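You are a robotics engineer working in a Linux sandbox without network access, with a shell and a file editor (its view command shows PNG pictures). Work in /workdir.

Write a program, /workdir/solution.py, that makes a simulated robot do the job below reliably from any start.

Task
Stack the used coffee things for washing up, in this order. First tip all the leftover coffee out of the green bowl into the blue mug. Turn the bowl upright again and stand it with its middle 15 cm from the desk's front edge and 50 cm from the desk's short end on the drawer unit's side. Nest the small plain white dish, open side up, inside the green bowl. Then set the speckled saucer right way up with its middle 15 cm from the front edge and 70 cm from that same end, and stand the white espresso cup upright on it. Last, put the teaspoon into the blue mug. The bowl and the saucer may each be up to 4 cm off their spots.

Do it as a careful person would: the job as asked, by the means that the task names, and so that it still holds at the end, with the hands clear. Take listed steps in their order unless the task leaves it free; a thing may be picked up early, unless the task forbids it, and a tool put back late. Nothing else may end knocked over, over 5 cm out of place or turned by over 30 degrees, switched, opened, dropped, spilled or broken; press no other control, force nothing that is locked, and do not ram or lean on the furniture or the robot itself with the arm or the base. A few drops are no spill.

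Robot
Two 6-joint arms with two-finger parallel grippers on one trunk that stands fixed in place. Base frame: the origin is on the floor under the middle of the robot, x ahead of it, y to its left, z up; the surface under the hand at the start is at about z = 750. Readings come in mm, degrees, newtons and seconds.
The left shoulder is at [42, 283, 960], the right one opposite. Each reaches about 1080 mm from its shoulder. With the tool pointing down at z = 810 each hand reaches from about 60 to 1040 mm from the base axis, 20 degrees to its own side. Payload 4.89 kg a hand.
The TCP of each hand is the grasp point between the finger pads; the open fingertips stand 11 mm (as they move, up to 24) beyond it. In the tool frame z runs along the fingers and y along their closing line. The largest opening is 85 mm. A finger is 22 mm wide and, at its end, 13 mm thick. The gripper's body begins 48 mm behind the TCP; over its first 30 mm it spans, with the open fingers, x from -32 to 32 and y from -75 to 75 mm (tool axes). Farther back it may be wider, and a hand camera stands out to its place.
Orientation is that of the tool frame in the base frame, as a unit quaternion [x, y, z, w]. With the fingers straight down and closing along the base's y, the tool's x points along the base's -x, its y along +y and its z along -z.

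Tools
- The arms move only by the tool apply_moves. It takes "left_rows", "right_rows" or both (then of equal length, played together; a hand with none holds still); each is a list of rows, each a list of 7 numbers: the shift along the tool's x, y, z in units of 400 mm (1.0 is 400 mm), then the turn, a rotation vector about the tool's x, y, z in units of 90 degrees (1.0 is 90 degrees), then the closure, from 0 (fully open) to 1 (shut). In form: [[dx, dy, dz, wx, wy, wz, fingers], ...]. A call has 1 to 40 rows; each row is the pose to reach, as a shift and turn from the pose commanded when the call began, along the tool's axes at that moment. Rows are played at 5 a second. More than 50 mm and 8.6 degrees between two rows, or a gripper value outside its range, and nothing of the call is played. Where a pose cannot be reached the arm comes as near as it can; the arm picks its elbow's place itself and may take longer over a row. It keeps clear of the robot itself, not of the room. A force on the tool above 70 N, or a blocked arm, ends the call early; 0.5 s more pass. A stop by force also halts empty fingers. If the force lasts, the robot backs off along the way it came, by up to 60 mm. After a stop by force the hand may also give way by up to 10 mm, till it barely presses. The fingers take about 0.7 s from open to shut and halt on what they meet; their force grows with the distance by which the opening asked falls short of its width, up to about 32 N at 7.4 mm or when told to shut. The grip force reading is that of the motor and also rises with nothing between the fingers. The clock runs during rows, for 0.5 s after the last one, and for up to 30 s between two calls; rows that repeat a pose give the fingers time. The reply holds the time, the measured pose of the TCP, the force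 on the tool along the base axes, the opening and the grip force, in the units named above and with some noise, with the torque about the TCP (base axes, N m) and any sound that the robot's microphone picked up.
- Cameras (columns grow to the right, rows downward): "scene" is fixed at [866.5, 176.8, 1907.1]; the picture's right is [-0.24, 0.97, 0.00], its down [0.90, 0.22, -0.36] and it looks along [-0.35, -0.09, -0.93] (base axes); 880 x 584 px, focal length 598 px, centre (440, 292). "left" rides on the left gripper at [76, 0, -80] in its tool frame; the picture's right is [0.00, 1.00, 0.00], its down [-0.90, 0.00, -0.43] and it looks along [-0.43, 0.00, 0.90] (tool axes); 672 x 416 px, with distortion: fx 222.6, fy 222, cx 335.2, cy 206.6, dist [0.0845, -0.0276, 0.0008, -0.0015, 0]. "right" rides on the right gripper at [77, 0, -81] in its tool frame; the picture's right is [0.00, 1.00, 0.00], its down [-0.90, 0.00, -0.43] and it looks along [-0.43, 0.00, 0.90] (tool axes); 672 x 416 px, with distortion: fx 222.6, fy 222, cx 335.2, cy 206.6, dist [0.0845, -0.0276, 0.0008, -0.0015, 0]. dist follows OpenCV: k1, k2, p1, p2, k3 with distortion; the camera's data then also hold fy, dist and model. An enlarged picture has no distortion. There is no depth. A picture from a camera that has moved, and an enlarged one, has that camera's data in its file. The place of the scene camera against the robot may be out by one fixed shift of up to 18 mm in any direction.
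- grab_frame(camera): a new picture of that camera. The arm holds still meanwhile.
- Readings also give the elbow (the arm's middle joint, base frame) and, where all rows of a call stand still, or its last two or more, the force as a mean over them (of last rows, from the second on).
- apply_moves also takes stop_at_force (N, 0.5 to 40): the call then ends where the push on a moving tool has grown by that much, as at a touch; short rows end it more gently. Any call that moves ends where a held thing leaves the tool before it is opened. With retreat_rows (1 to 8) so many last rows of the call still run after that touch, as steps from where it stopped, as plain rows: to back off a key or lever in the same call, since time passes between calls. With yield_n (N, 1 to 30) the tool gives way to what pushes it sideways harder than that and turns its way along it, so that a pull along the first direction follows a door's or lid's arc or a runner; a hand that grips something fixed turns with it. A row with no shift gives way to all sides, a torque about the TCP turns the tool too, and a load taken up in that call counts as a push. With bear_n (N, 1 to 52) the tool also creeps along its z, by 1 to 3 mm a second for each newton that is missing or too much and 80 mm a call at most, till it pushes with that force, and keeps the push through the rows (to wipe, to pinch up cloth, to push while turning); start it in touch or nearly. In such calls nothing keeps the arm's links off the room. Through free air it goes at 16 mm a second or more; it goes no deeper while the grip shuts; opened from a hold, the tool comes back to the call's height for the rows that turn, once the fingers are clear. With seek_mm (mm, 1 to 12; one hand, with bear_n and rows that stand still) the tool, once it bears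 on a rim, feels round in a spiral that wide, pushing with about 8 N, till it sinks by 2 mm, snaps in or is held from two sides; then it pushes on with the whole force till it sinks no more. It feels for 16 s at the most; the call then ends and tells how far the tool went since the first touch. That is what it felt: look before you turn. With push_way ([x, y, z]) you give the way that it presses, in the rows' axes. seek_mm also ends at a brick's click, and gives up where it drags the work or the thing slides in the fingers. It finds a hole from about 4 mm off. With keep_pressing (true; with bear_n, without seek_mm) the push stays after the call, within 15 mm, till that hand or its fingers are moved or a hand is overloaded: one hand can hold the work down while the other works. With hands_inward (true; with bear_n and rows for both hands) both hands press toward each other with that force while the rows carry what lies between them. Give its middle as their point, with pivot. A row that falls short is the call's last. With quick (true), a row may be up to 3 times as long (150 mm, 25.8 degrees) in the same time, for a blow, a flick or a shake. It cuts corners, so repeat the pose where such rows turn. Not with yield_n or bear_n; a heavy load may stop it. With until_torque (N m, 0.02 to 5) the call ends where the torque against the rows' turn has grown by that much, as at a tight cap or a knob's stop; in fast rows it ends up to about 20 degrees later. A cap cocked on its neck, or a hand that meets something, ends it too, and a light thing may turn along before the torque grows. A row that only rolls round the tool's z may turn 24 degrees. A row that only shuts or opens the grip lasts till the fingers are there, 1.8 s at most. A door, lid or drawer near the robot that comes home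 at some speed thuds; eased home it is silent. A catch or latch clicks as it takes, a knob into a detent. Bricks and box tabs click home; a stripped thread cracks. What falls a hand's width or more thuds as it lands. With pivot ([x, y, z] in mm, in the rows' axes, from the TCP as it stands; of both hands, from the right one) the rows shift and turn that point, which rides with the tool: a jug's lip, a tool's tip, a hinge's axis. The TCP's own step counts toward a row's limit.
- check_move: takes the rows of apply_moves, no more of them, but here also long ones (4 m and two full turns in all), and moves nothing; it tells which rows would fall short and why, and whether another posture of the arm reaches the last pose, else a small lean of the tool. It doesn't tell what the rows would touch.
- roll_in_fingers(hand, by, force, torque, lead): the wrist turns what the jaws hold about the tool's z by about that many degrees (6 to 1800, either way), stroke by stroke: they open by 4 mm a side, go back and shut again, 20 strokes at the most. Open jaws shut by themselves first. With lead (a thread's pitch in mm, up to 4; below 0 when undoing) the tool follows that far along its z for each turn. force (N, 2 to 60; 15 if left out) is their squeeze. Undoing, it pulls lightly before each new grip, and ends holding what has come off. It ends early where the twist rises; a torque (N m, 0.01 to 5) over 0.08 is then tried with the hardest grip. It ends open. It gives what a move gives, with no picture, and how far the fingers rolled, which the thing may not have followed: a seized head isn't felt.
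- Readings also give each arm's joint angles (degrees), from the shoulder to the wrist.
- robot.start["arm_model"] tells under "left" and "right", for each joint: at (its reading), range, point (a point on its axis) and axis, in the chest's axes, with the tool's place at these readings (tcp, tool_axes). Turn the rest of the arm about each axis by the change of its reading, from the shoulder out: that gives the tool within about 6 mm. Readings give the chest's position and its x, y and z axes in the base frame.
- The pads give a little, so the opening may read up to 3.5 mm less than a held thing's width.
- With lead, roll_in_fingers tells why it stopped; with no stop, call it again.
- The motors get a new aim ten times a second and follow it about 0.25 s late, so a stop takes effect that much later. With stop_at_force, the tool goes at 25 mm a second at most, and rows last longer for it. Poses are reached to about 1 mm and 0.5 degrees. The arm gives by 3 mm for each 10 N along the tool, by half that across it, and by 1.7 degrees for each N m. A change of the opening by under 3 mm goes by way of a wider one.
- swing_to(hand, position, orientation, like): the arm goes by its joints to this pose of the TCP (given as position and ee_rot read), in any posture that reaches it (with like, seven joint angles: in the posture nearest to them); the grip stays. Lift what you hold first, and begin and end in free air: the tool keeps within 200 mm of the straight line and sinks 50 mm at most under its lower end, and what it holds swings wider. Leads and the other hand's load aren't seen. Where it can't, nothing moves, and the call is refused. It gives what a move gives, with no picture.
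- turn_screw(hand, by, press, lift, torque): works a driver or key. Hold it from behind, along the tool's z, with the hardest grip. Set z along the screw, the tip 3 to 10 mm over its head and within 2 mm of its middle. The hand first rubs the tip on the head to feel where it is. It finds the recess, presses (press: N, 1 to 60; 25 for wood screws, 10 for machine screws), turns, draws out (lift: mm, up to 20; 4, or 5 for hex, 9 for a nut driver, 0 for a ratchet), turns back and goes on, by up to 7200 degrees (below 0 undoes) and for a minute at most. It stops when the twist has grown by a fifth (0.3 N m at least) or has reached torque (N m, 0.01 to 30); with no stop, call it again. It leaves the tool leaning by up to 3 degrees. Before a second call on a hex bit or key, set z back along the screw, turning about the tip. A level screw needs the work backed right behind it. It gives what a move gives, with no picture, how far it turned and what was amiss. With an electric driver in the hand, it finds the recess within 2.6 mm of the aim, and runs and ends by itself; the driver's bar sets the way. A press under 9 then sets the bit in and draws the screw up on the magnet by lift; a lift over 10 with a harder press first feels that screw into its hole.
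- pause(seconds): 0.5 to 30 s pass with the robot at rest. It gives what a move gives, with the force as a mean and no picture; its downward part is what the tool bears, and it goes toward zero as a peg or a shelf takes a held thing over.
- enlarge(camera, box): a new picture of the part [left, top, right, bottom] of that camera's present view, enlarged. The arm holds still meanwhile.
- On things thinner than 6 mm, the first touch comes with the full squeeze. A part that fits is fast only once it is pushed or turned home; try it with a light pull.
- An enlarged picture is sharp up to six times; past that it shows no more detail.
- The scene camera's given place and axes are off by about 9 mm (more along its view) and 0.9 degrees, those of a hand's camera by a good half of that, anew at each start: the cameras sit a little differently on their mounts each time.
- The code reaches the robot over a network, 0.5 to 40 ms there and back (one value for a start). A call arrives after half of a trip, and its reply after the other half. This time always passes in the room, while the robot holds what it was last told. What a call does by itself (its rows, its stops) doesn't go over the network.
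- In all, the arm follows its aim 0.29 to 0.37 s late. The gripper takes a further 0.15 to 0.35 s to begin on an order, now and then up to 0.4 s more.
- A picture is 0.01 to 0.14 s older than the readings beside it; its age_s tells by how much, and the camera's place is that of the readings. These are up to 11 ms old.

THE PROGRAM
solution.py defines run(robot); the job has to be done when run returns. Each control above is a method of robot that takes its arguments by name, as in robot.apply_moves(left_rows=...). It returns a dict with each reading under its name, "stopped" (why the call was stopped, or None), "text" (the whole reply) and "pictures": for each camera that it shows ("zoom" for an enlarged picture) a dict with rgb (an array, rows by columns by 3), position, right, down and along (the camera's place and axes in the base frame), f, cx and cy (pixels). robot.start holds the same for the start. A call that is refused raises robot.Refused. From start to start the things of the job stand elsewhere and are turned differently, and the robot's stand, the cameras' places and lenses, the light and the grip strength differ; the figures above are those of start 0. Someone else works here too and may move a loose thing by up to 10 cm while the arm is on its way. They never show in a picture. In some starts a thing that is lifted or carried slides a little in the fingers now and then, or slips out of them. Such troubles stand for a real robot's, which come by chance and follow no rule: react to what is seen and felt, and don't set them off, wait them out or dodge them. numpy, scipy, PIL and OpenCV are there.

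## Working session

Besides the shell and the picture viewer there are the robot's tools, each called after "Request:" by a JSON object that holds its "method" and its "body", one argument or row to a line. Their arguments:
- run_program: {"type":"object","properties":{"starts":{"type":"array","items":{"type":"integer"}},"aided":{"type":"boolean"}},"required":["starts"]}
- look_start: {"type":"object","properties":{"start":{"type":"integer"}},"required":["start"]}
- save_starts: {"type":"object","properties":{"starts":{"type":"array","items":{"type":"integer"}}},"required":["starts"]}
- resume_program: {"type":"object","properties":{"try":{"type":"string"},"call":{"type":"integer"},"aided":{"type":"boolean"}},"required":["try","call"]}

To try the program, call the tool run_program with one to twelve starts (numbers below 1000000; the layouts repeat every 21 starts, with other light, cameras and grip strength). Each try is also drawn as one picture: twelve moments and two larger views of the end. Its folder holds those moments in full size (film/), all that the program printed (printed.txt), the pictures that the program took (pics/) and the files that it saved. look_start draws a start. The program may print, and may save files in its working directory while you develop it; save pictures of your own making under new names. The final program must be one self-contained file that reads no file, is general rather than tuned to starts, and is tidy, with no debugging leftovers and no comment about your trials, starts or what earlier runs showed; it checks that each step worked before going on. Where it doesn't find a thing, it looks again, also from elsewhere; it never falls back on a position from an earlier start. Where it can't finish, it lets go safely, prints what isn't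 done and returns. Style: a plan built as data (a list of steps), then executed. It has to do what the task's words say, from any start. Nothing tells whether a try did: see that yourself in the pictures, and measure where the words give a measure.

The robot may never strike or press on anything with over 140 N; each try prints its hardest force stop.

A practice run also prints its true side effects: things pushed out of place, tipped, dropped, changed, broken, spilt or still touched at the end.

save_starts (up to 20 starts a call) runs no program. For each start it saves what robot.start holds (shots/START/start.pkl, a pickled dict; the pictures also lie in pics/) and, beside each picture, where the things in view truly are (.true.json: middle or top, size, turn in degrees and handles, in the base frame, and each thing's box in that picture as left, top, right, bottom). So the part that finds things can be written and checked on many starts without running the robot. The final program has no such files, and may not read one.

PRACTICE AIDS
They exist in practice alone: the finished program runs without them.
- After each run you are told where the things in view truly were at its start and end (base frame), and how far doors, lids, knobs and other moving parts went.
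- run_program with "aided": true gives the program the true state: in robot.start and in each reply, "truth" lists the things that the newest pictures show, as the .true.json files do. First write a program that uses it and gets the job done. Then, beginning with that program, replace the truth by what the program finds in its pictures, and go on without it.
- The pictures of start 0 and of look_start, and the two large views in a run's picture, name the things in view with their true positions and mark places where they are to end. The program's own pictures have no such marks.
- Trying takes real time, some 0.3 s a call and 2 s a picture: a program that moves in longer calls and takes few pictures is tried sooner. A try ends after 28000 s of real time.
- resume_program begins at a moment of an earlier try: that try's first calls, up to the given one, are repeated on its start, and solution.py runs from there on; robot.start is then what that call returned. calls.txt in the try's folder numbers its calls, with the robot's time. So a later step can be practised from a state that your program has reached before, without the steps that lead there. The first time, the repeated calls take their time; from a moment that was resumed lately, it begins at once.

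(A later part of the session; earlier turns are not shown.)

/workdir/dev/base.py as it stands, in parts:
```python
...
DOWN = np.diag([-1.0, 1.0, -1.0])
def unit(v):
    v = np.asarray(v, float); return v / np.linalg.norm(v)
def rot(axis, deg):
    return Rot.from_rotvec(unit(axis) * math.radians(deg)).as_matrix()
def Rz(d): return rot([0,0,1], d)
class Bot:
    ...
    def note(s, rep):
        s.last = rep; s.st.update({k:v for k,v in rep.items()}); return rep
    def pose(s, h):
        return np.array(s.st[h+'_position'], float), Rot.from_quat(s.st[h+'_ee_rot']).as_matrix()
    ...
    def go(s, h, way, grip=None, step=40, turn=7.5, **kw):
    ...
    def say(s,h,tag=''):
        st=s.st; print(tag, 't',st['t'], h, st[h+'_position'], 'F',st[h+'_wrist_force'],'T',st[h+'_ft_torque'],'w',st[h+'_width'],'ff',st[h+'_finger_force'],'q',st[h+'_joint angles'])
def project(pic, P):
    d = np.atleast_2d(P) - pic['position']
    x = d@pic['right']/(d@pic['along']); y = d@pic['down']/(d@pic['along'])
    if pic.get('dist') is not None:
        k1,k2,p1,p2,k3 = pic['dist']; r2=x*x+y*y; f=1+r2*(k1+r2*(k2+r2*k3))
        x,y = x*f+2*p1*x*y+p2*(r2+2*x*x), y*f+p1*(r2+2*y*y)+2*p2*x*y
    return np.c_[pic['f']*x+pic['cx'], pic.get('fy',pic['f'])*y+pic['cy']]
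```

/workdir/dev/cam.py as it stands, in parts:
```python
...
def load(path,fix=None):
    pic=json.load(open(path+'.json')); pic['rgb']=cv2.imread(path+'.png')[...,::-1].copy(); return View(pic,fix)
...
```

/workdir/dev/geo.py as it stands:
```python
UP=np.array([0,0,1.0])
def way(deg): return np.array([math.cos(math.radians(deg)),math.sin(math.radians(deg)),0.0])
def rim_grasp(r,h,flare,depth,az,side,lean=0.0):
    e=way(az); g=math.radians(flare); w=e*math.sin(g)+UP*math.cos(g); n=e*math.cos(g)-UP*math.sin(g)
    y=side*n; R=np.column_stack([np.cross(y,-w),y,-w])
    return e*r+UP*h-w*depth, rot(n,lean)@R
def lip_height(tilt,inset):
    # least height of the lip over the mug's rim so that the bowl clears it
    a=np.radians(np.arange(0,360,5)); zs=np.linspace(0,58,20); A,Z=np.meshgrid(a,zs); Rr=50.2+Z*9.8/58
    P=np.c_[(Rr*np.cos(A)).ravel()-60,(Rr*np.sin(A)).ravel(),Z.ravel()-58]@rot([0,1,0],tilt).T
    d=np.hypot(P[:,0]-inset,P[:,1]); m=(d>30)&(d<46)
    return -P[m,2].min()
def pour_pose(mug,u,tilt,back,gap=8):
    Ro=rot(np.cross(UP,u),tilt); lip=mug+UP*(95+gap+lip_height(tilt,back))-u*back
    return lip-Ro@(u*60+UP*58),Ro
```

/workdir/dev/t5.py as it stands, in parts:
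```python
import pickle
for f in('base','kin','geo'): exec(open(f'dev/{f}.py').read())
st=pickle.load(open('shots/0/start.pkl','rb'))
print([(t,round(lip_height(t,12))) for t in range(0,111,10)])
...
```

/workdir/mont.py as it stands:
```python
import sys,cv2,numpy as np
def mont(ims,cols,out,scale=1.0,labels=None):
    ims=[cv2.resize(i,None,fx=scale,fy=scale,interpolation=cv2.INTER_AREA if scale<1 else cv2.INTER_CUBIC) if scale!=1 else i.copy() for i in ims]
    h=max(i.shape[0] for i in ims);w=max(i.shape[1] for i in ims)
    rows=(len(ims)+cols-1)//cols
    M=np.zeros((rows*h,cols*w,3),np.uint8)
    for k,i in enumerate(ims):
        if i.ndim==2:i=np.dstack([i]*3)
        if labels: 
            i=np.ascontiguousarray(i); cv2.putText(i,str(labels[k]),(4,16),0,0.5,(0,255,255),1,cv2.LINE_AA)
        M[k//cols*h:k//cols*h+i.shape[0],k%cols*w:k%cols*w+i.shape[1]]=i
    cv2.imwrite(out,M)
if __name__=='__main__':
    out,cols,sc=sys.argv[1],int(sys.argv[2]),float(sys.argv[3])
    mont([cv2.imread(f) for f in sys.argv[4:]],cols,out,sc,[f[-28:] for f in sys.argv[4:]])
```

View /workdir/v/a.png

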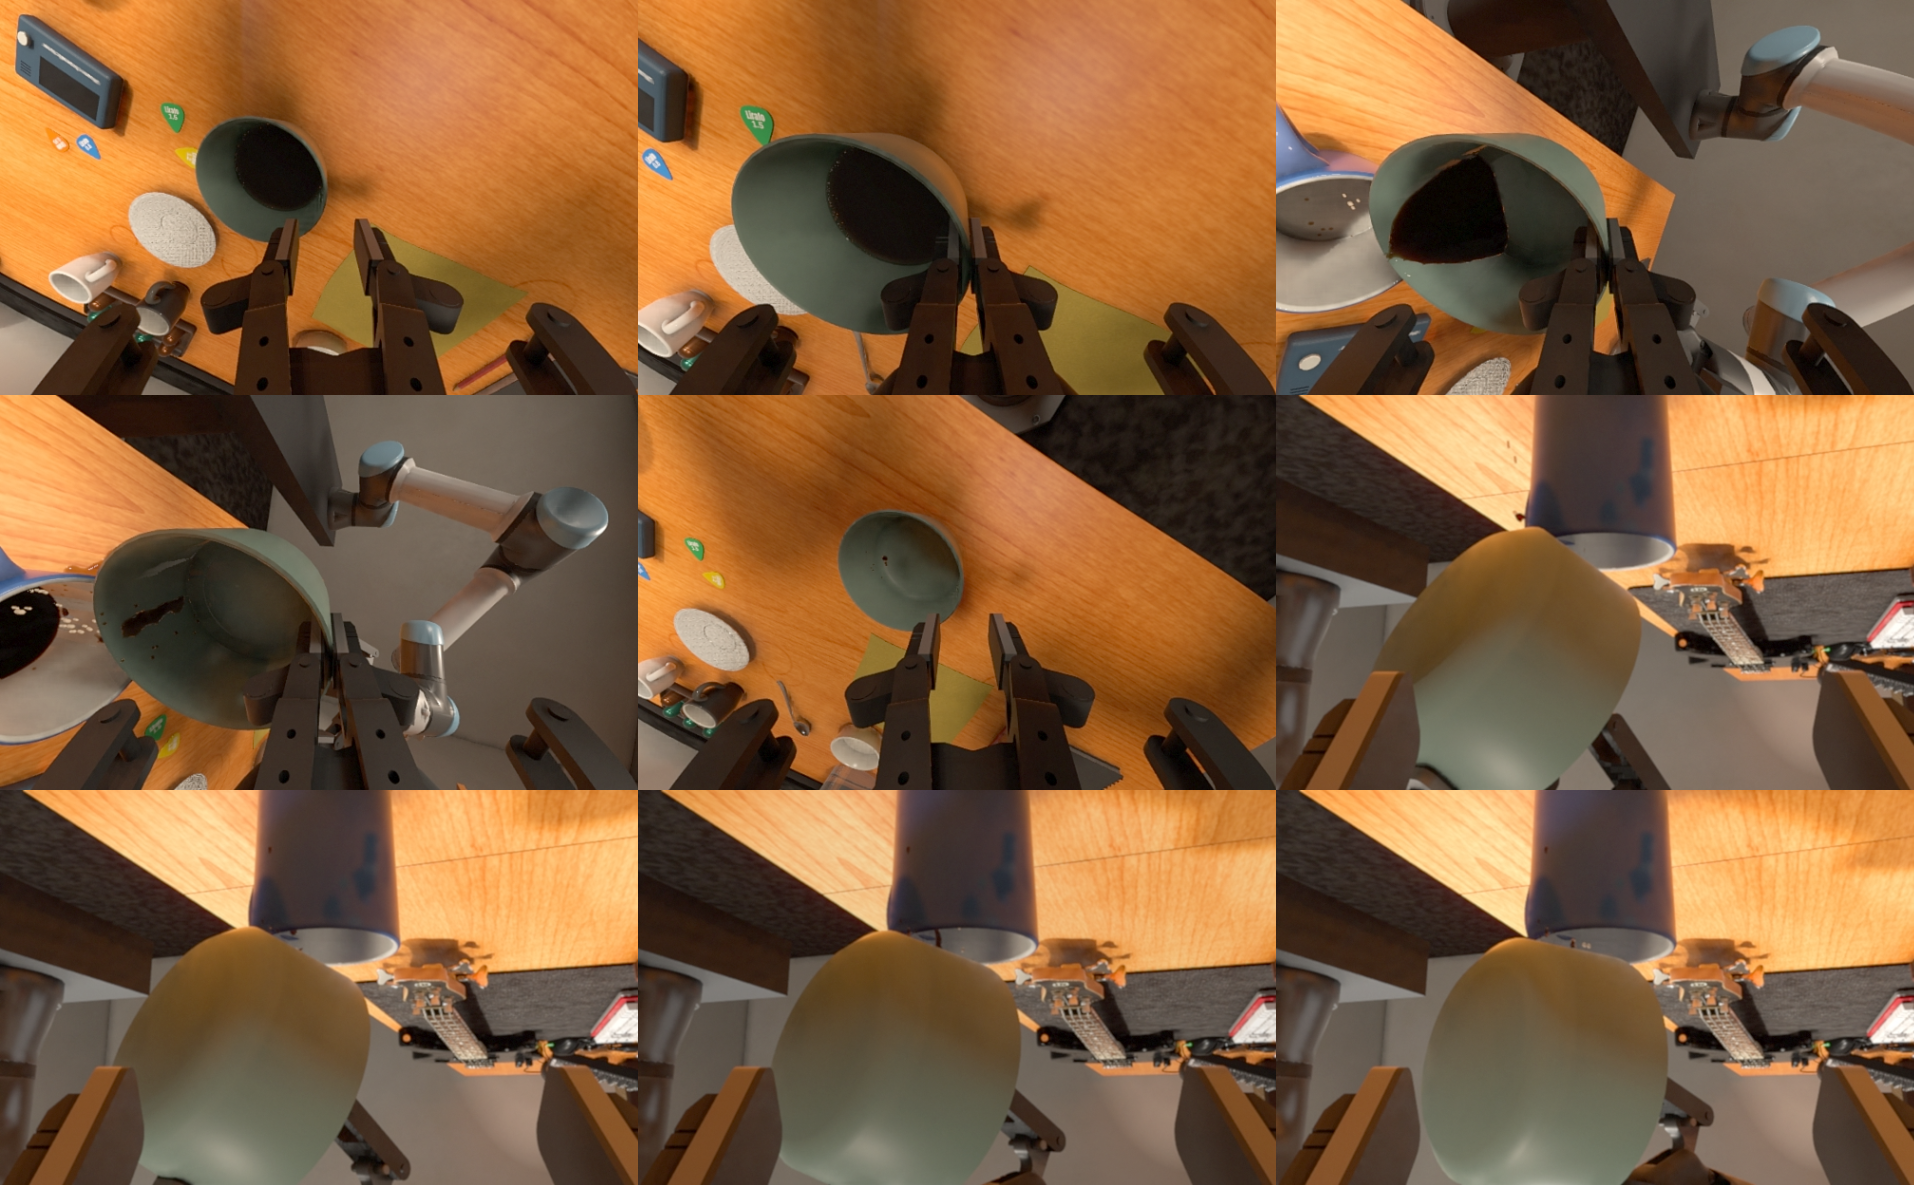

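```bash
cd /workdir; cat >> dev/geo.py <<'E'
def look_pose(eye,target,roll=0):
    a=unit(np.array(target,float)-eye); r=unit(np.cross(a,UP)); d=np.cross(a,r)
    C=np.column_stack([r,d,a])@Rz(roll); Ct=np.array([[0,1,0],[-.9027,0,-.4303],[-.4303,0,.9027]]).T
    R=Rot.from_matrix(C@Ct.T).as_matrix(); return np.array(eye,float)-R@[76,0,-80],R
def zoom(robot,h,c,r=85,pic=None):
    pic=pic or robot.grab_frame(camera=h)['pictures'][h]
    c=np.array(c); u=project(pic,c)[0]; d=np.linalg.norm(c-pic['position'])
    s=max(r*pic['f']/d,35); H,W=pic['rgb'].shape[:2]
    box=[int(max(0,u[0]-s*1.6)),int(max(0,u[1]-s)),int(min(W-1,u[0]+s*1.6)),int(min(H-1,u[1]+s))]
    return robot.enlarge(camera=h,box=box)
E
cat > dev/e4.py <<'E'
def run(robot):
    b=Bot(robot); b.grip['right']=1.0
    def grab(h): return robot.grab_frame(camera=h)
    h='right'; az=120; u=-way(az)
    g,Rg=rim_grasp(58.5,58,9.6,8,az,1); mug=np.array([466,-264,750.])
    def at(t):
        o,Ro=pour_pose(mug,u,t,-16,5); return o+Ro@g,Ro@Rg
    b.go(h,[at(t) for t in range(4,45,4)])
    side=way(az-90); L=look_pose(mug+side*260+UP*135,mug+UP*105,180)
    print(L); 
    b.go('left',[([680,60,1020],Rz(-75)@DOWN),(L[0]+side*30+UP*110,L[1]),L]); b.say('left')
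    pic=grab('left')['pictures']['left']
    for t0 in range(44,100,4):
        b.go(h,[at(t0+k) for k in range(1,5)]); 
        if t0<92: zoom(robot,'left',mug+UP*110,45,pic)
    b.note(robot.pause(seconds=2)); grab(h)
    b.go('left',[(L[0]+side*30+UP*110,L[1])])
    b.go(h,[at(t) for t in range(94,39,-6)]); grab(h); grab('left')
E
cat dev/base.py dev/geo.py dev/e4.py > solution.py
```

```text
(no output)
```

Request:
{"method": "resume_program", "body": {
  "try": "runs/005_start0",
  "call": 13,
  "aided": true
}}

```text
start 0: the program ran to its end; ended at 60 s after 35 calls; force stops 0; side effects: slop bowl tipped; slop bowl is still touched; picture: runs/006_start0/film.png
truly, at the start (base frame, mm): slop bowl middle [588.0, 11.0, 779.0], turned 116.0 degrees; mug middle [451.0, -274.0, 797.0], turned -145.0 degrees; side desk top top [500.0, 100.0, 750.0], turned -90.0 degrees; sugar dish middle [835.0, 210.0, 765.0], turned -90.0 degrees; saucer middle [745.0, -75.0, 758.0], turned -90.0 degrees; espresso cup middle [876.0, -156.0, 778.0], turned 146.0 degrees; teaspoon middle [845.0, 69.0, 757.0], turned 37.0 degrees; tuner power button middle [597.0, -252.0, 770.0], slid to -0.0 (shut 0.0, open 2.0); chromatic tuner middle [615.0, -220.0, 758.0], turned -96.0 degrees; pick middle [601.0, -115.0, 751.0], turned 112.0 degrees
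truly, at the end (base frame, mm): slop bowl middle [442.0, -223.0, 904.0], turned 113.0 degrees; mug middle [451.0, -274.0, 797.0], turned -145.0 degrees; side desk top top [500.0, 100.0, 750.0], turned -90.0 degrees; sugar dish middle [835.0, 210.0, 765.0], turned -90.0 degrees; saucer middle [745.0, -75.0, 758.0], turned -90.0 degrees; espresso cup middle [876.0, -156.0, 778.0], turned 146.0 degrees; teaspoon middle [845.0, 69.0, 757.0], turned 37.0 degrees; tuner power button middle [597.0, -252.0, 770.0], slid to -0.0 (shut 0.0, open 2.0); chromatic tuner middle [615.0, -220.0, 758.0], turned -96.0 degrees; pick middle [696.0, -204.0, 750.0], turned 147.0 degrees; pick middle [709.0, -246.0, 750.0], turned -36.0 degrees; espresso cup middle [865.0, -50.0, 778.0], turned -160.0 degrees; bass c piano key middle [740.0, -479.0, 777.0], slid to -0.0 (shut 0.0, open 6.0); bass c sharp piano key middle [760.0, -488.0, 781.0], slid to -0.0 (shut 0.0, open 6.0); dark roast coffee capsule middle [978.0, -156.0, 767.0], turned -90.0 degrees; bass d piano key middle [740.0, -499.0, 777.0], slid to -0.0 (shut 0.0, open 6.0)
truly, parts that move: tuner power button slides from 0 (shut) to 2 (open) mm: -0 at the start, -0 to -0 on the way, -0 at the end; bass c piano key slides from 0 (shut) to 6 (open) mm: -0 at the start, -0 to -0 on the way, -0 at the end; bass c sharp piano key slides from 0 (shut) to 6 (open) mm: -0 at the start, -0 to -0 on the way, -0 at the end; bass d piano key slides from 0 (shut) to 6 (open) mm: -0 at the start, -0 to -0 on the way, -0 at the end
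(array([ 597.51124839, -188.07194534,  906.92940738]), array([[ 4.59797404e-01,  5.00000000e-01, -7.33884424e-01],
       [ 2.65464155e-01, -8.66025404e-01, -4.23708370e-01],
       [-8.47416739e-01, -1.94289029e-16, -5.30928310e-01]]))
 t 32.4 left [627.1, -155.3, 1017.1] F [-0.1, -0.4, -0.4] T [-0.04, -0.01, 0.01] w 85.2 ff 0.1 q [23.7, 70.0, 0.0, 3.0, 36.9, 47.2, -133.8]
```

```bash
cd /workdir; d=runs/006_start0/pics; python3 mont.py v/a.png 4 0.65 $d/*zoom.png $(ls $d/*right.png | tail -2) $(ls $d/*left.png | tail -1)
```

```text
(no output)
```

View /workdir/v/a.png

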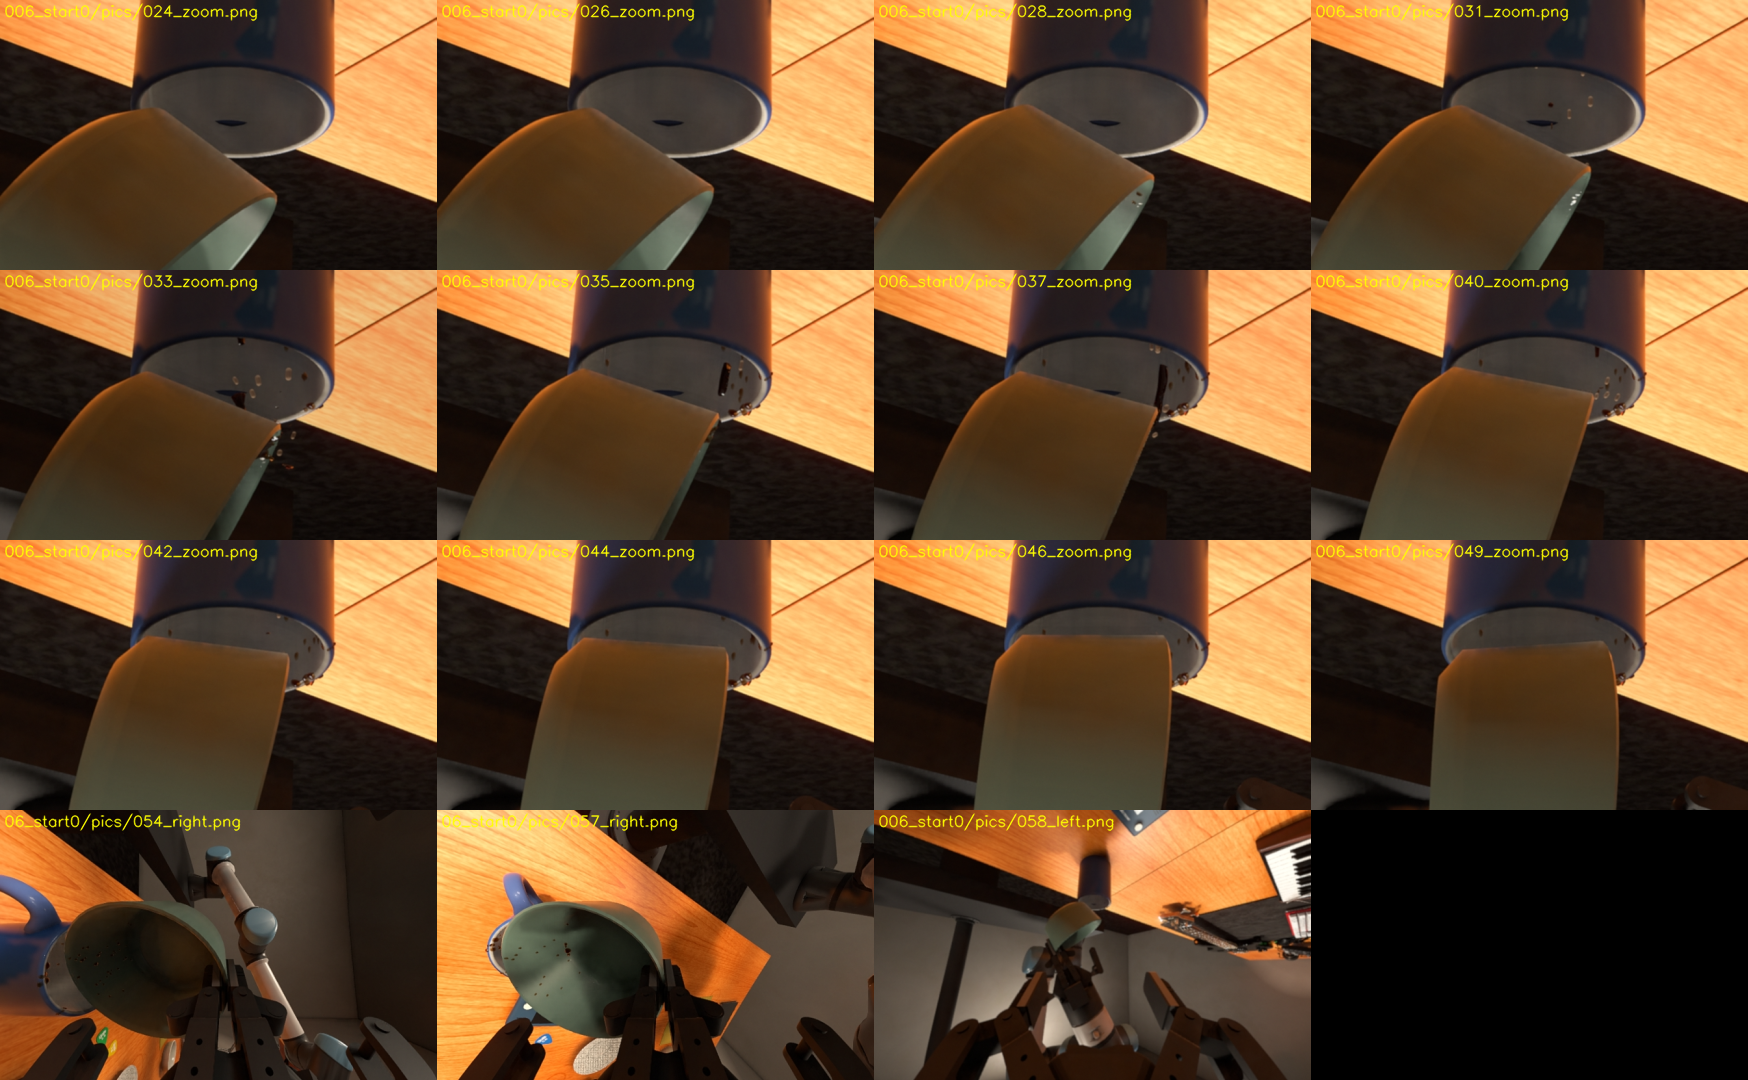

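```bash
cd /workdir; cat >> dev/geo.py <<'E'
def tip(w): return math.sqrt(57.5**2-(w/2-5.7)**2)-33
def edge_grasp(az,pitch,w,tip_r,tip_z,side):
    # lower pad's inner end at radius tip_r, its outer corner at height tip_z
    e=way(az); a=math.radians(pitch); z=-e*math.cos(a)-UP*math.sin(a); n=-e*math.sin(a)+UP*math.cos(a)
    A=e*tip_r+UP*(tip_z+7.5*math.cos(a)); y=side*n
    return A+n*w/2-z*tip(w), np.column_stack([np.cross(y,z),y,z])
def top_grasp(az,lean=0):
    # camera toward az
    x=way(az); R=np.column_stack([x,np.cross(-UP,x),-UP]); return rot(R[:,1],lean)@R
E
cat > dev/t6.py <<'E'
import pickle
for f in('base','kin','geo'): exec(open(f'dev/{f}.py').read())
st=pickle.load(open('shots/0/start.pkl','rb'))
def chk(h,name,poses):
    a=Arm(st,h); q=a.at.copy(); 
    for p1,R1 in poses:
        p0,R0=a.fk(q)[:2]; w=Rot.from_matrix(R1@R0.T).as_rotvec()
        for k in range(1,11):
            q=a.ik(p0+(p1-p0)*k/10,Rot.from_rotvec(w*k/10).as_matrix()@R0,q)
            if q is None: print(h,name,'fail'); return
        P=a.fk(q)[2]; print(h,name,q.round(),'w1',P[3].round(),'w2',P[4].round(), 'OUT' if (q<a.range[:,0]).any() or (q>a.range[:,1]).any() else '')
g,R=rim_grasp(45.5,31,7.7,-10,200,1); chk('left','dish',[(g+[835,210,750],R),(g+[450,150,760],R)]); print(R[:,0])
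for az,az2 in((110,30),(90,20),(130,50),(170,230)):
  for side in(1,-1):
    g,R=edge_grasp(az,38,24,50,1,side); g2,R2=edge_grasp(az2,38,24,50,1,side)
    chk('left',f'saucer{az} {side}',[(g+[745,-75,750],R),(g2+[450,-50,750],R2)])
chk('right','cup',[(np.array([885,-162,800.]),top_grasp(146)),(np.array([450,-50,800.]),top_grasp(146))])
E
python3 dev/t6.py
```

```text
left dish [  8.  47.  79. 133.  94. 118.] w1 [ 680.  323. 1019.] w2 [ 662.  197. 1019.] 
left dish [ 25.  16. 134. 155.  95. 135.] w1 [ 340.  280. 1031.] w2 [ 285.  165. 1031.] 
[ 0.34202014 -0.93969262  0.        ]
left saucer110 1 [  11.   54.   93.  182.   48. -135.] w1 [602. 303. 875.] w2 [577. 179. 875.] 
left saucer110 1 [  18.   47.   83.   90.   54. -235.] w1 [636. 221. 995.] w2 [596. 100. 995.] OUT
left saucer110 -1 [ 11.  54.  93. 182.  48.  45.] w1 [602. 303. 875.] w2 [577. 179. 875.] 
left saucer110 -1 [ 18.  47.  83.  90.  54. -55.] w1 [636. 221. 995.] w2 [596. 100. 995.] 
left saucer90 1 [   9.   56.   82.  149.   39. -166.] w1 [668. 318. 911.] w2 [648. 193. 911.] 
left saucer90 1 [  21.   51.   74.   81.   59. -242.] w1 [ 666.  181. 1000.] w2 [ 620.   62. 1000.] OUT
left saucer90 -1 [  9.  56.  82. 149.  39.  14.] w1 [668. 318. 911.] w2 [648. 193. 911.] 
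left saucer90 -1 [ 21.  51.  74.  81.  59. -62.] w1 [ 665.  181. 1000.] w2 [ 620.   62. 1000.] 
left saucer130 1 [  17.   54.   99.  201.   65. -112.] w1 [555. 260. 857.] w2 [518. 138. 857.] 
left saucer130 1 [  14.   40.  102.  112.   45. -218.] w1 [559. 288. 979.] w2 [528. 165. 979.] OUT
left saucer130 -1 [ 17.  54.  99. 201.  65.  68.] w1 [555. 260. 857.] w2 [518. 138. 857.] 
left saucer130 -1 [ 14.  40. 102. 112.  45. -38.] w1 [558. 288. 979.] w2 [528. 165. 979.] 
left saucer170 1 [ 34.  56.  94. 200. 108. -75.] w1 [513. 111. 854.] w2 [442.   5. 854.] 
left saucer170 1 [ 60.  48.  86. 111. 138.  31.] w1 [ 352. -101.  970.] w2 [ 242. -164.  970.] 
left saucer170 -1 [ 34.  56.  94. 200. 108. 105.] w1 [513. 111. 854.] w2 [442.   5. 854.] 
left saucer170 -1 [ 60.  48.  86. 111. 138. 211.] w1 [ 352. -101.  970.] w2 [ 242. -164.  970.] OUT
right cup [  8.  63.  44. 107.  90.  42.] w1 [ 805. -302. 1042.] w2 [ 786. -177. 1042.] 
right cup [ 29.  24. 117. 141.  90.  63.] w1 [ 424. -210. 1042.] w2 [ 362.  -99. 1042.] 
```

```bash
cd /workdir; cat > dev/e5.py <<'E'
def run(robot):
    b=Bot(robot); b.note(robot.pause(seconds=0.5))
    def truth(h,name,z=None):
        r=robot.grab_frame(camera=h) if z is None else zoom(robot,h,*z)
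        print('    ',[(t['name'],t['centre'],t['yaw'],t['tilt'],t['foot_top_z']) for t in r['truth'] if name in t['name']])
    def weigh(tag):
        b.note(robot.pause(seconds=1.0)); b.say(h,tag)
    def grip(w): b.go(h,[b.pose(h)],grip=1-w/85)
    b.go('right',[([450,-420,1050],DOWN)])
    h='left'
    # dish
    g,R=rim_grasp(45.5,31,7.7,-8,200,1); c=np.array([835,210,750.])
    b.go(h,[([650,200,950],R),(c+g-R[:,2]*50,R)],grip=1-28/85)
    b.go(h,[(c+g,R)],step=15,stop_at_force=8); grip(0); weigh('dish shut')
    b.go(h,[(c+g+UP*30,R)],step=10); weigh('dish lift'); truth(h,'dish')
    c2=np.array([450,149,750.])-way(200)*4
    b.go(h,[(c+g+UP*70,R),(c2+g+UP*80,R),(c2+g+UP*45,R)],step=30); truth(h,'dish')
    b.go(h,[(c2+g+UP*2,R)],step=5,stop_at_force=3); weigh('dish down'); truth(h,'s'); print('foot height',b.pose(h)[0]-c2-g)
    grip(9); weigh('dish open');truth(h,'s')
    p=b.pose(h)[0]; b.go(h,[(p+UP*15,R),(p+UP*100,R)],step=10); truth(h,'s')
    # saucer
    c=np.array([745,-75,750.])
    g,R=edge_grasp(110,38,24,66,1,-1)
    b.go(h,[([560,120,950],DOWN),(c+g+UP*100,R),(c+g+UP*10,R)],grip=1-24/85)
    L=look_pose(np.array([560,-110,850.]),c+[-20,50,15],180); L=(L[0]+UP*40,rot(L[1][:,1],0)@L[1])
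    b.go('right',[([500,-300,1000],DOWN)])
    L=look_pose(np.array([480,-130,830.]),c+[-20,50,60],0); print(L)
    b.go('right',[(L[0]+UP*90,L[1]),L]); b.say('right')
    Z=(c+[-20,50,15],45)
    b.go(h,[(c+g-UP*8,R)],step=3,stop_at_force=3); weigh('touch'); dz=(b.pose(h)[0]-c-g)[2]+1; print('outer corner model height at touch',dz); truth('right','saucer',Z)
    g,R=edge_grasp(110,38,24,66,dz+1.5,-1); b.go(h,[(c+g,R)])
    g,R=edge_grasp(110,38,24,50,dz+1.5,-1); b.go(h,[(c+g,R)],step=4); weigh('in'); truth('right','saucer',Z)
    grip(0); weigh('shut'); truth('right','saucer',Z)
    b.go(h,[(c+g+UP*40,R)],step=5); weigh('lift'); truth('right','saucer',Z); truth(h,'saucer')
    b.go('right',[(L[0]+UP*120,L[1]),([450,-350,1050],DOWN)])
    c2=np.array([450,-50,750.]); g2,R2=edge_grasp(30,38,24,50,dz+1.5,-1)
    b.go(h,[(c+g+UP*60,R),(c2+g2+UP*70,R2),(c2+g2+UP*35,R2)],step=25); truth(h,'saucer')
    b.go(h,[(c2+g2+UP*1,R2)],step=4,stop_at_force=3); weigh('down'); print(b.pose(h)[0]-c2-g2); truth(h,'saucer')
    grip(10); truth(h,'saucer'); b.go(h,[(c2+g2+UP*1,R2)],step=3,grip=1-24/85); truth(h,'saucer')
    b.go(h,[(c2+g2+UP*1+way(30)*25,R2)],step=4); b.go(h,[(c2+g2+UP*100+way(30)*40,R2)]); truth(h,'saucer')
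    b.go(h,[([650,150,950],DOWN)])
E
cat dev/base.py dev/geo.py dev/e5.py > solution.py
```

```text
(no output)
```

Request:
{"method": "resume_program", "body": {
  "try": "runs/005_start0",
  "call": 56,
  "aided": true
}}

```text
start 0: the program crashed; ended at 104 s after 14 calls; force stops 0; side effects: sugar dish is still touched; slop bowl is still touched; picture: runs/007_start0/film.png
truly, at the start (base frame, mm): slop bowl middle [588.0, 11.0, 779.0], turned 116.0 degrees; mug middle [451.0, -274.0, 797.0], turned -145.0 degrees; side desk top top [500.0, 100.0, 750.0], turned -90.0 degrees; sugar dish middle [835.0, 210.0, 765.0], turned -90.0 degrees; saucer middle [745.0, -75.0, 758.0], turned -90.0 degrees; espresso cup middle [876.0, -156.0, 778.0], turned 146.0 degrees; teaspoon middle [845.0, 69.0, 757.0], turned 37.0 degrees; tuner power button middle [597.0, -252.0, 770.0], slid to -0.0 (shut 0.0, open 2.0); chromatic tuner middle [615.0, -220.0, 758.0], turned -96.0 degrees; pick middle [601.0, -115.0, 751.0], turned 112.0 degrees
truly, at the end (base frame, mm): slop bowl middle [447.0, 149.0, 781.0], turned 115.0 degrees; mug middle [451.0, -274.0, 797.0], turned -145.0 degrees; side desk top top [500.0, 100.0, 750.0], turned -90.0 degrees; sugar dish middle [454.0, 151.0, 779.0], turned -91.0 degrees; saucer middle [745.0, -75.0, 758.0], turned -90.0 degrees; espresso cup middle [876.0, -156.0, 778.0], turned 146.0 degrees; teaspoon middle [845.0, 69.0, 757.0], turned 37.0 degrees; cleaning cloth middle [678.0, 243.0, 751.0]; pick middle [601.0, -115.0, 751.0], turned 112.0 degrees; pick middle [635.0, -92.0, 751.0], turned 9.0 degrees; d tuning key middle [506.0, -638.0, 773.0], turned to 0.0 degrees (shut 0.0, open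 540.0); tuner power button middle [597.0, -252.0, 770.0], slid to -0.0 (shut 0.0, open 2.0); a tuning key middle [419.0, -649.0, 773.0], turned to -0.0 degrees (shut 0.0, open 540.0); pencil middle [680.0, 400.0, 754.0], turned 7.0 degrees; chromatic tuner middle [615.0, -220.0, 758.0], turned -96.0 degrees; g tuning key middle [519.0, -693.0, 773.0], turned to 0.0 degrees (shut 0.0, open 540.0)
truly, parts that move: tuner power button slides from 0 (shut) to 2 (open) mm: -0 at the start, -0 to -0 on the way, -0 at the end; bass c piano key slides from 0 (shut) to 6 (open) mm: -0 at the start, -0 to -0 on the way, -0 at the end; d tuning key turns from 0 (shut) to 540 (open) degrees: 0 at the start, 0 to 0 on the way, 0 at the end; a tuning key turns from 0 (shut) to 540 (open) degrees: -0 at the start, -0 to -0 on the way, -0 at the end; g tuning key turns from 0 (shut) to 540 (open) degrees: 0 at the start, 0 to 0 on the way, 0 at the end; e tuning key turns from 0 (shut) to 540 (open) degrees: -0 at the start, -0 to -0 on the way, -0 at the end
dish shut t 93.0 left [791.2, 193.8, 789.4] F [-0.1, 0.0, 1.6] T [0.07, -0.15, 0.03] w 5.4 ff 30.7 q [8.2, 47.1, 0.0, 79.4, 133.7, 93.5, 117.9]
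dish lift t 95.8 left [791.0, 193.3, 817.9] F [-0.1, 0.0, -1.2] T [0.01, 0.09, 0.0] w 5.4 ff 31.0 q [8.3, 45.0, 0.0, 78.1, 129.7, 93.8, 118.3]
     [('sugar dish', [833.0, 210.0, 793.0], -90.0, 2, [776.0, 810.0])]
     [('sugar dish', [451.0, 152.0, 809.0], -91.0, 2, [792.0, 826.0])]
STOPPED stopped in row 8 (left hand): the force on the tool changed by as much as was asked; the commanded pose now lies on the row's line, as far along as the tool got
dish down t 103.6 left [411.2, 134.6, 804.2] F [-0.4, 0.3, -0.8] T [-0.04, 0.09, -0.02] w 5.4 ff 30.8 q [24.8, 15.4, 0.0, 133.5, 154.4, 95.3, 134.8]
Traceback (most recent call last):
  File "solution.py", line 100, in run
    b.go(h,[(c2+g+UP*2,R)],step=5,stop_at_force=3); weigh('dish down'); truth(h,'s'); print('foot height',b.pose(h)[0]-c2-g)
                                                                        ~~~~~^^^^^^^
  File "solution.py", line 87, in truth
    print('    ',[(t['name'],t['centre'],t['yaw'],t['tilt'],t['foot_top_z']) for t in r['truth'] if name in t['name']])
                             ~^^^^^^^^^^
KeyError: 'centre'
```

```bash
cd /workdir; sed -i "s/if name in t\['name'\]\]/if name in t['name'] and 'tilt' in t]/; s/truth(h,'s')/truth(h,'dish');truth(h,'bowl')/g" dev/e5.py; cat dev/base.py dev/geo.py dev/e5.py > solution.py
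```

```text
(no output)
```

Request:
{"method": "resume_program", "body": {
  "try": "runs/005_start0",
  "call": 56,
  "aided": true
}}

```text
start 0: the program ran to its end; ended at 153 s after 57 calls; force stops 0; side effects: sugar dish is still touched; slop bowl is still touched; picture: runs/008_start0/film.png
truly, at the start (base frame, mm): slop bowl middle [588.0, 11.0, 779.0], turned 116.0 degrees; mug middle [451.0, -274.0, 797.0], turned -145.0 degrees; side desk top top [500.0, 100.0, 750.0], turned -90.0 degrees; sugar dish middle [835.0, 210.0, 765.0], turned -90.0 degrees; saucer middle [745.0, -75.0, 758.0], turned -90.0 degrees; espresso cup middle [876.0, -156.0, 778.0], turned 146.0 degrees; teaspoon middle [845.0, 69.0, 757.0], turned 37.0 degrees; tuner power button middle [597.0, -252.0, 770.0], slid to -0.0 (shut 0.0, open 2.0); chromatic tuner middle [615.0, -220.0, 758.0], turned -96.0 degrees; pick middle [601.0, -115.0, 751.0], turned 112.0 degrees
truly, at the end (base frame, mm): slop bowl middle [647.0, 124.0, 927.0], turned 0.0 degrees; mug middle [451.0, -274.0, 797.0], turned -145.0 degrees; side desk top top [500.0, 100.0, 750.0], turned -90.0 degrees; sugar dish middle [646.0, 118.0, 920.0], turned 155.0 degrees; saucer middle [745.0, -76.0, 758.0], turned -90.0 degrees; espresso cup middle [876.0, -156.0, 778.0], turned 146.0 degrees; teaspoon middle [845.0, 69.0, 757.0], turned 37.0 degrees; pick middle [601.0, -115.0, 751.0], turned 112.0 degrees; chromatic tuner middle [615.0, -220.0, 758.0], turned -96.0 degrees; pick middle [635.0, -92.0, 751.0], turned 9.0 degrees; cleaning cloth middle [678.0, 243.0, 751.0]; pick middle [696.0, -204.0, 750.0], turned 147.0 degrees; pick middle [709.0, -246.0, 750.0], turned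 -36.0 degrees; pencil middle [680.0, 400.0, 754.0], turned 7.0 degrees; espresso cup middle [865.0, -50.0, 778.0], turned -160.0 degrees; water jug middle [980.0, 270.0, 855.0], turned 110.0 degrees
truly, parts that move: tuner power button slides from 0 (shut) to 2 (open) mm: -0 at the start, -0 to -0 on the way, -0 at the end; d tuning key turns from 0 (shut) to 540 (open) degrees: 0 at the start, 0 to 0 on the way, 0 at the end; a tuning key turns from 0 (shut) to 540 (open) degrees: -0 at the start, -0 to -0 on the way, -0 at the end; g tuning key turns from 0 (shut) to 540 (open) degrees: 0 at the start, 0 to 0 on the way, 0 at the end; e tuning key turns from 0 (shut) to 540 (open) degrees: -0 at the start, -0 to -0 on the way, -0 at the end; bass c piano key slides from 0 (shut) to 6 (open) mm: -0 at the start, -0 to -0 on the way, -0 at the end; bass c sharp piano key slides from 0 (shut) to 6 (open) mm: -0 at the start, -0 to -0 on the way, -0 at the end
, 796.0])]
     [('slop bowl', [445.0, 144.0, 780.0], 111.0, 1, [749.0, 811.0])]
     [('sugar dish', [452.0, 145.0, 877.0], -96.0, 4, [858.0, 896.0])]
     [('slop bowl', [445.0, 144.0, 879.0], 110.0, 2, [847.0, 911.0])]
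(array([573.8133692 , -89.79427034, 788.06491848]), array([[-3.32314579e-01,  3.93919299e-01,  8.56968265e-01],
       [-1.42420534e-01, -9.19145030e-01,  3.67272113e-01],
       [ 9.32353695e-01, -8.32667268e-17,  3.61547491e-01]]))
STOPPED stopped in row 18 (right hand): the arm was blocked (forearm on something outside); the commanded pose is now the measured one
 t 121.4 right [550.9, -152.6, 915.9] F [-0.4, -0.5, 0.4] T [0.0, 0.01, -0.01] w 85.3 ff 0.0 q [-11.9, 53.4, 0.0, 126.8, 266.5, 19.2, 140.8]
STOPPED stopped in row 2 (left hand): the force on the tool changed by as much as was asked; the commanded pose now lies on the row's line, as far along as the tool got
touch t 123.9 left [719.3, 0.6, 793.3] F [-0.1, -1.4, 1.7] T [-0.04, 0.03, 0.03] w 23.4 ff 0.0 q [10.0, 52.1, 0.0, 96.0, 180.7, 47.1, 43.3]
outer corner model height at touch 13.063209219945499
     [('saucer', [743.0, -70.0, 768.0], -91.0, 25, [729.0, 807.0])]
in t 127.8 left [723.5, -17.7, 795.0] F [-1.0, 0.9, 3.5] T [0.09, 0.02, -0.01] w 23.6 ff 0.2 q [11.4, 53.0, 0.0, 93.6, 180.0, 47.4, 44.4]
     [('saucer', [743.0, -71.0, 768.0], -92.0, 25, [727.0, 809.0])]
shut t 130.7 left [724.5, -17.5, 794.0] F [0.2, 0.8, -0.3] T [0.04, 0.03, 0.02] w 6.1 ff 30.3 q [11.4, 53.2, 0.0, 93.5, 180.4, 47.7, 44.2]
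     [('saucer', [745.0, -73.0, 764.0], -90.0, 14, [739.0, 789.0])]
lift t 134.8 left [723.6, -17.2, 834.6] F [0.0, -0.5, -1.6] T [0.08, 0.06, 0.01] w 6.1 ff 30.3 q [11.4, 48.7, 0.0, 94.5, 177.0, 47.6, 45.1]
     [('saucer', [745.0, -76.0, 758.0], -90.0, 0, [750.0, 766.0])]
     [('saucer', [745.0, -76.0, 758.0], -90.0, 0, [750.0, 766.0])]
STOPPED stopped in row 2 (right hand): the arm was blocked (forearm on something outside); the commanded pose is now the measured one
     [('saucer', [745.0, -76.0, 758.0], -90.0, 0, [750.0, 766.0])]
down t 144.0 left [502.7, -19.4, 796.7] F [-0.2, -0.1, -2.1] T [0.01, -0.09, -0.02] w 6.1 ff 31.3 q [18.4, 45.6, 0.0, 83.4, 88.9, 53.8, -55.1]
[-0.68660204 -0.22276906  1.9       ]
     [('saucer', [745.0, -76.0, 758.0], -90.0, 0, [750.0, 766.0])]
     [('saucer', [745.0, -76.0, 758.0], -90.0, 0, [750.0, 766.0])]
     [('saucer', [745.0, -76.0, 758.0], -90.0, 0, [750.0, 766.0])]
     [('saucer', [745.0, -76.0, 758.0], -90.0, 0, [750.0, 766.0])]
```

```bash
cd /workdir; d=$(ls -d runs/* | tail -1); cut -c1-150 $d/printed.txt; ls $d/pics/*.png | xargs -n1 basename | tr '\n' ' '
```

```text
dish shut t 93.0 left [791.0, 193.8, 789.0] F [-0.4, 0.8, 2.0] T [0.09, -0.14, 0.07] w 5.8 ff 30.5 q [8.2, 47.1, 0.0, 79.4, 133.6, 93.5, 117.9]
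dish lift t 95.8 left [790.6, 193.7, 817.7] F [0.4, -0.3, -0.6] T [-0.03, 0.03, 0.0] w 5.8 ff 30.6 q [8.3, 44.9, 0.0, 78.3, 129.9, 93.7, 117.8]
     [('sugar dish', [833.0, 210.0, 793.0], -90.0, 2, [776.0, 810.0])]
     [('sugar dish', [452.0, 150.0, 810.0], -90.0, 2, [793.0, 827.0])]
STOPPED stopped in row 8 (left hand): the force on the tool changed by as much as was asked; the commanded pose now lies on the row's line, as far alo
dish down t 103.7 left [410.8, 133.8, 804.5] F [0.4, -0.5, -2.1] T [-0.07, 0.09, -0.01] w 5.8 ff 30.9 q [24.9, 15.3, 0.0, 133.5, 154.6, 95.3, 134.9]
     [('sugar dish', [453.0, 150.0, 780.0], -90.0, 2, [763.0, 797.0])]
     [('slop bowl', [446.0, 148.0, 781.0], 115.0, 1, [751.0, 811.0])]
foot height [ 0.8044904  -0.63955626 15.5721344 ]
dish open t 106.8 left [410.8, 133.8, 804.2] F [0.1, 0.2, -1.9] T [0.0, 0.04, -0.01] w 10.0 ff 0.0 q [24.9, 15.4, 0.0, 133.5, 154.6, 95.2, 134.9]
     [('sugar dish', [452.0, 145.0, 778.0], -95.0, 3, [760.0, 796.0])]
     [('slop bowl', [445.0, 144.0, 780.0], 111.0, 1, [749.0, 811.0])]
     [('sugar dish', [452.0, 145.0, 877.0], -96.0, 4, [858.0, 896.0])]
     [('slop bowl', [445.0, 144.0, 879.0], 110.0, 2, [847.0, 911.0])]
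(array([573.8133692 , -89.79427034, 788.06491848]), array([[-3.32314579e-01,  3.93919299e-01,  8.56968265e-01],
       [-1.42420534e-01, -9.19145030e-01,  3.67272113e-01],
       [ 9.32353695e-01, -8.32667268e-17,  3.61547491e-01]]))
STOPPED stopped in row 18 (right hand): the arm was blocked (forearm on something outside); the commanded pose is now the measured one
 t 121.4 right [550.9, -152.6, 915.9] F [-0.4, -0.5, 0.4] T [0.0, 0.01, -0.01] w 85.3 ff 0.0 q [-11.9, 53.4, 0.0, 126.8, 266.5, 19.2, 140.8]
STOPPED stopped in row 2 (left hand): the force on the tool changed by as much as was asked; the commanded pose now lies on the row's line, as far alo
touch t 123.9 left [719.3, 0.6, 793.3] F [-0.1, -1.4, 1.7] T [-0.04, 0.03, 0.03] w 23.4 ff 0.0 q [10.0, 52.1, 0.0, 96.0, 180.7, 47.1, 43.3]
outer corner model height at touch 13.063209219945499
     [('saucer', [743.0, -70.0, 768.0], -91.0, 25, [729.0, 807.0])]
in t 127.8 left [723.5, -17.7, 795.0] F [-1.0, 0.9, 3.5] T [0.09, 0.02, -0.01] w 23.6 ff 0.2 q [11.4, 53.0, 0.0, 93.6, 180.0, 47.4, 44.4]
     [('saucer', [743.0, -71.0, 768.0], -92.0, 25, [727.0, 809.0])]
shut t 130.7 left [724.5, -17.5, 794.0] F [0.2, 0.8, -0.3] T [0.04, 0.03, 0.02] w 6.1 ff 30.3 q [11.4, 53.2, 0.0, 93.5, 180.4, 47.7, 44.2]
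     [('saucer', [745.0, -73.0, 764.0], -90.0, 14, [739.0, 789.0])]
lift t 134.8 left [723.6, -17.2, 834.6] F [0.0, -0.5, -1.6] T [0.08, 0.06, 0.01] w 6.1 ff 30.3 q [11.4, 48.7, 0.0, 94.5, 177.0, 47.6, 45.1]
     [('saucer', [745.0, -76.0, 758.0], -90.0, 0, [750.0, 766.0])]
     [('saucer', [745.0, -76.0, 758.0], -90.0, 0, [750.0, 766.0])]
STOPPED stopped in row 2 (right hand): the arm was blocked (forearm on something outside); the commanded pose is now the measured one
     [('saucer', [745.0, -76.0, 758.0], -90.0, 0, [750.0, 766.0])]
down t 144.0 left [502.7, -19.4, 796.7] F [-0.2, -0.1, -2.1] T [0.01, -0.09, -0.02] w 6.1 ff 31.3 q [18.4, 45.6, 0.0, 83.4, 88.9, 53.8, -55.1]
[-0.68660204 -0.22276906  1.9       ]
     [('saucer', [745.0, -76.0, 758.0], -90.0, 0, [750.0, 766.0])]
     [('saucer', [745.0, -76.0, 758.0], -90.0, 0, [750.0, 766.0])]
     [('saucer', [745.0, -76.0, 758.0], -90.0, 0, [750.0, 766.0])]
     [('saucer', [745.0, -76.0, 758.0], -90.0, 0, [750.0, 766.0])]
072_zoom.png 083_left.png 086_left.png 089_left.png 090_left.png 094_left.png 095_left.png 097_left.png 098_left.png 106_right.png 107_zoom.png 111_right.png 112_zoom.png 116_right.png 117_zoom.png 120_right.png 121_zoom.png 122_left.png 126_left.png 130_left.png 132_left.png 134_left.png 137_left.png 
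```

```bash
cd /workdir; d=runs/008_start0/pics; python3 - <<'E'
import cv2,glob,numpy as np
from mont import mont
d='runs/008_start0/pics/'
N=['083_left','086_left','089_left','094_left','097_left','106_right']
mont([(255*(cv2.imread(d+n+'.png')/255.)**0.7).astype(np.uint8) for n in N],3,'v/a.png',0.95,N)
im=cv2.imread('runs/005_start0/pics/065_right.png')
E
```

```text
(no output)
```

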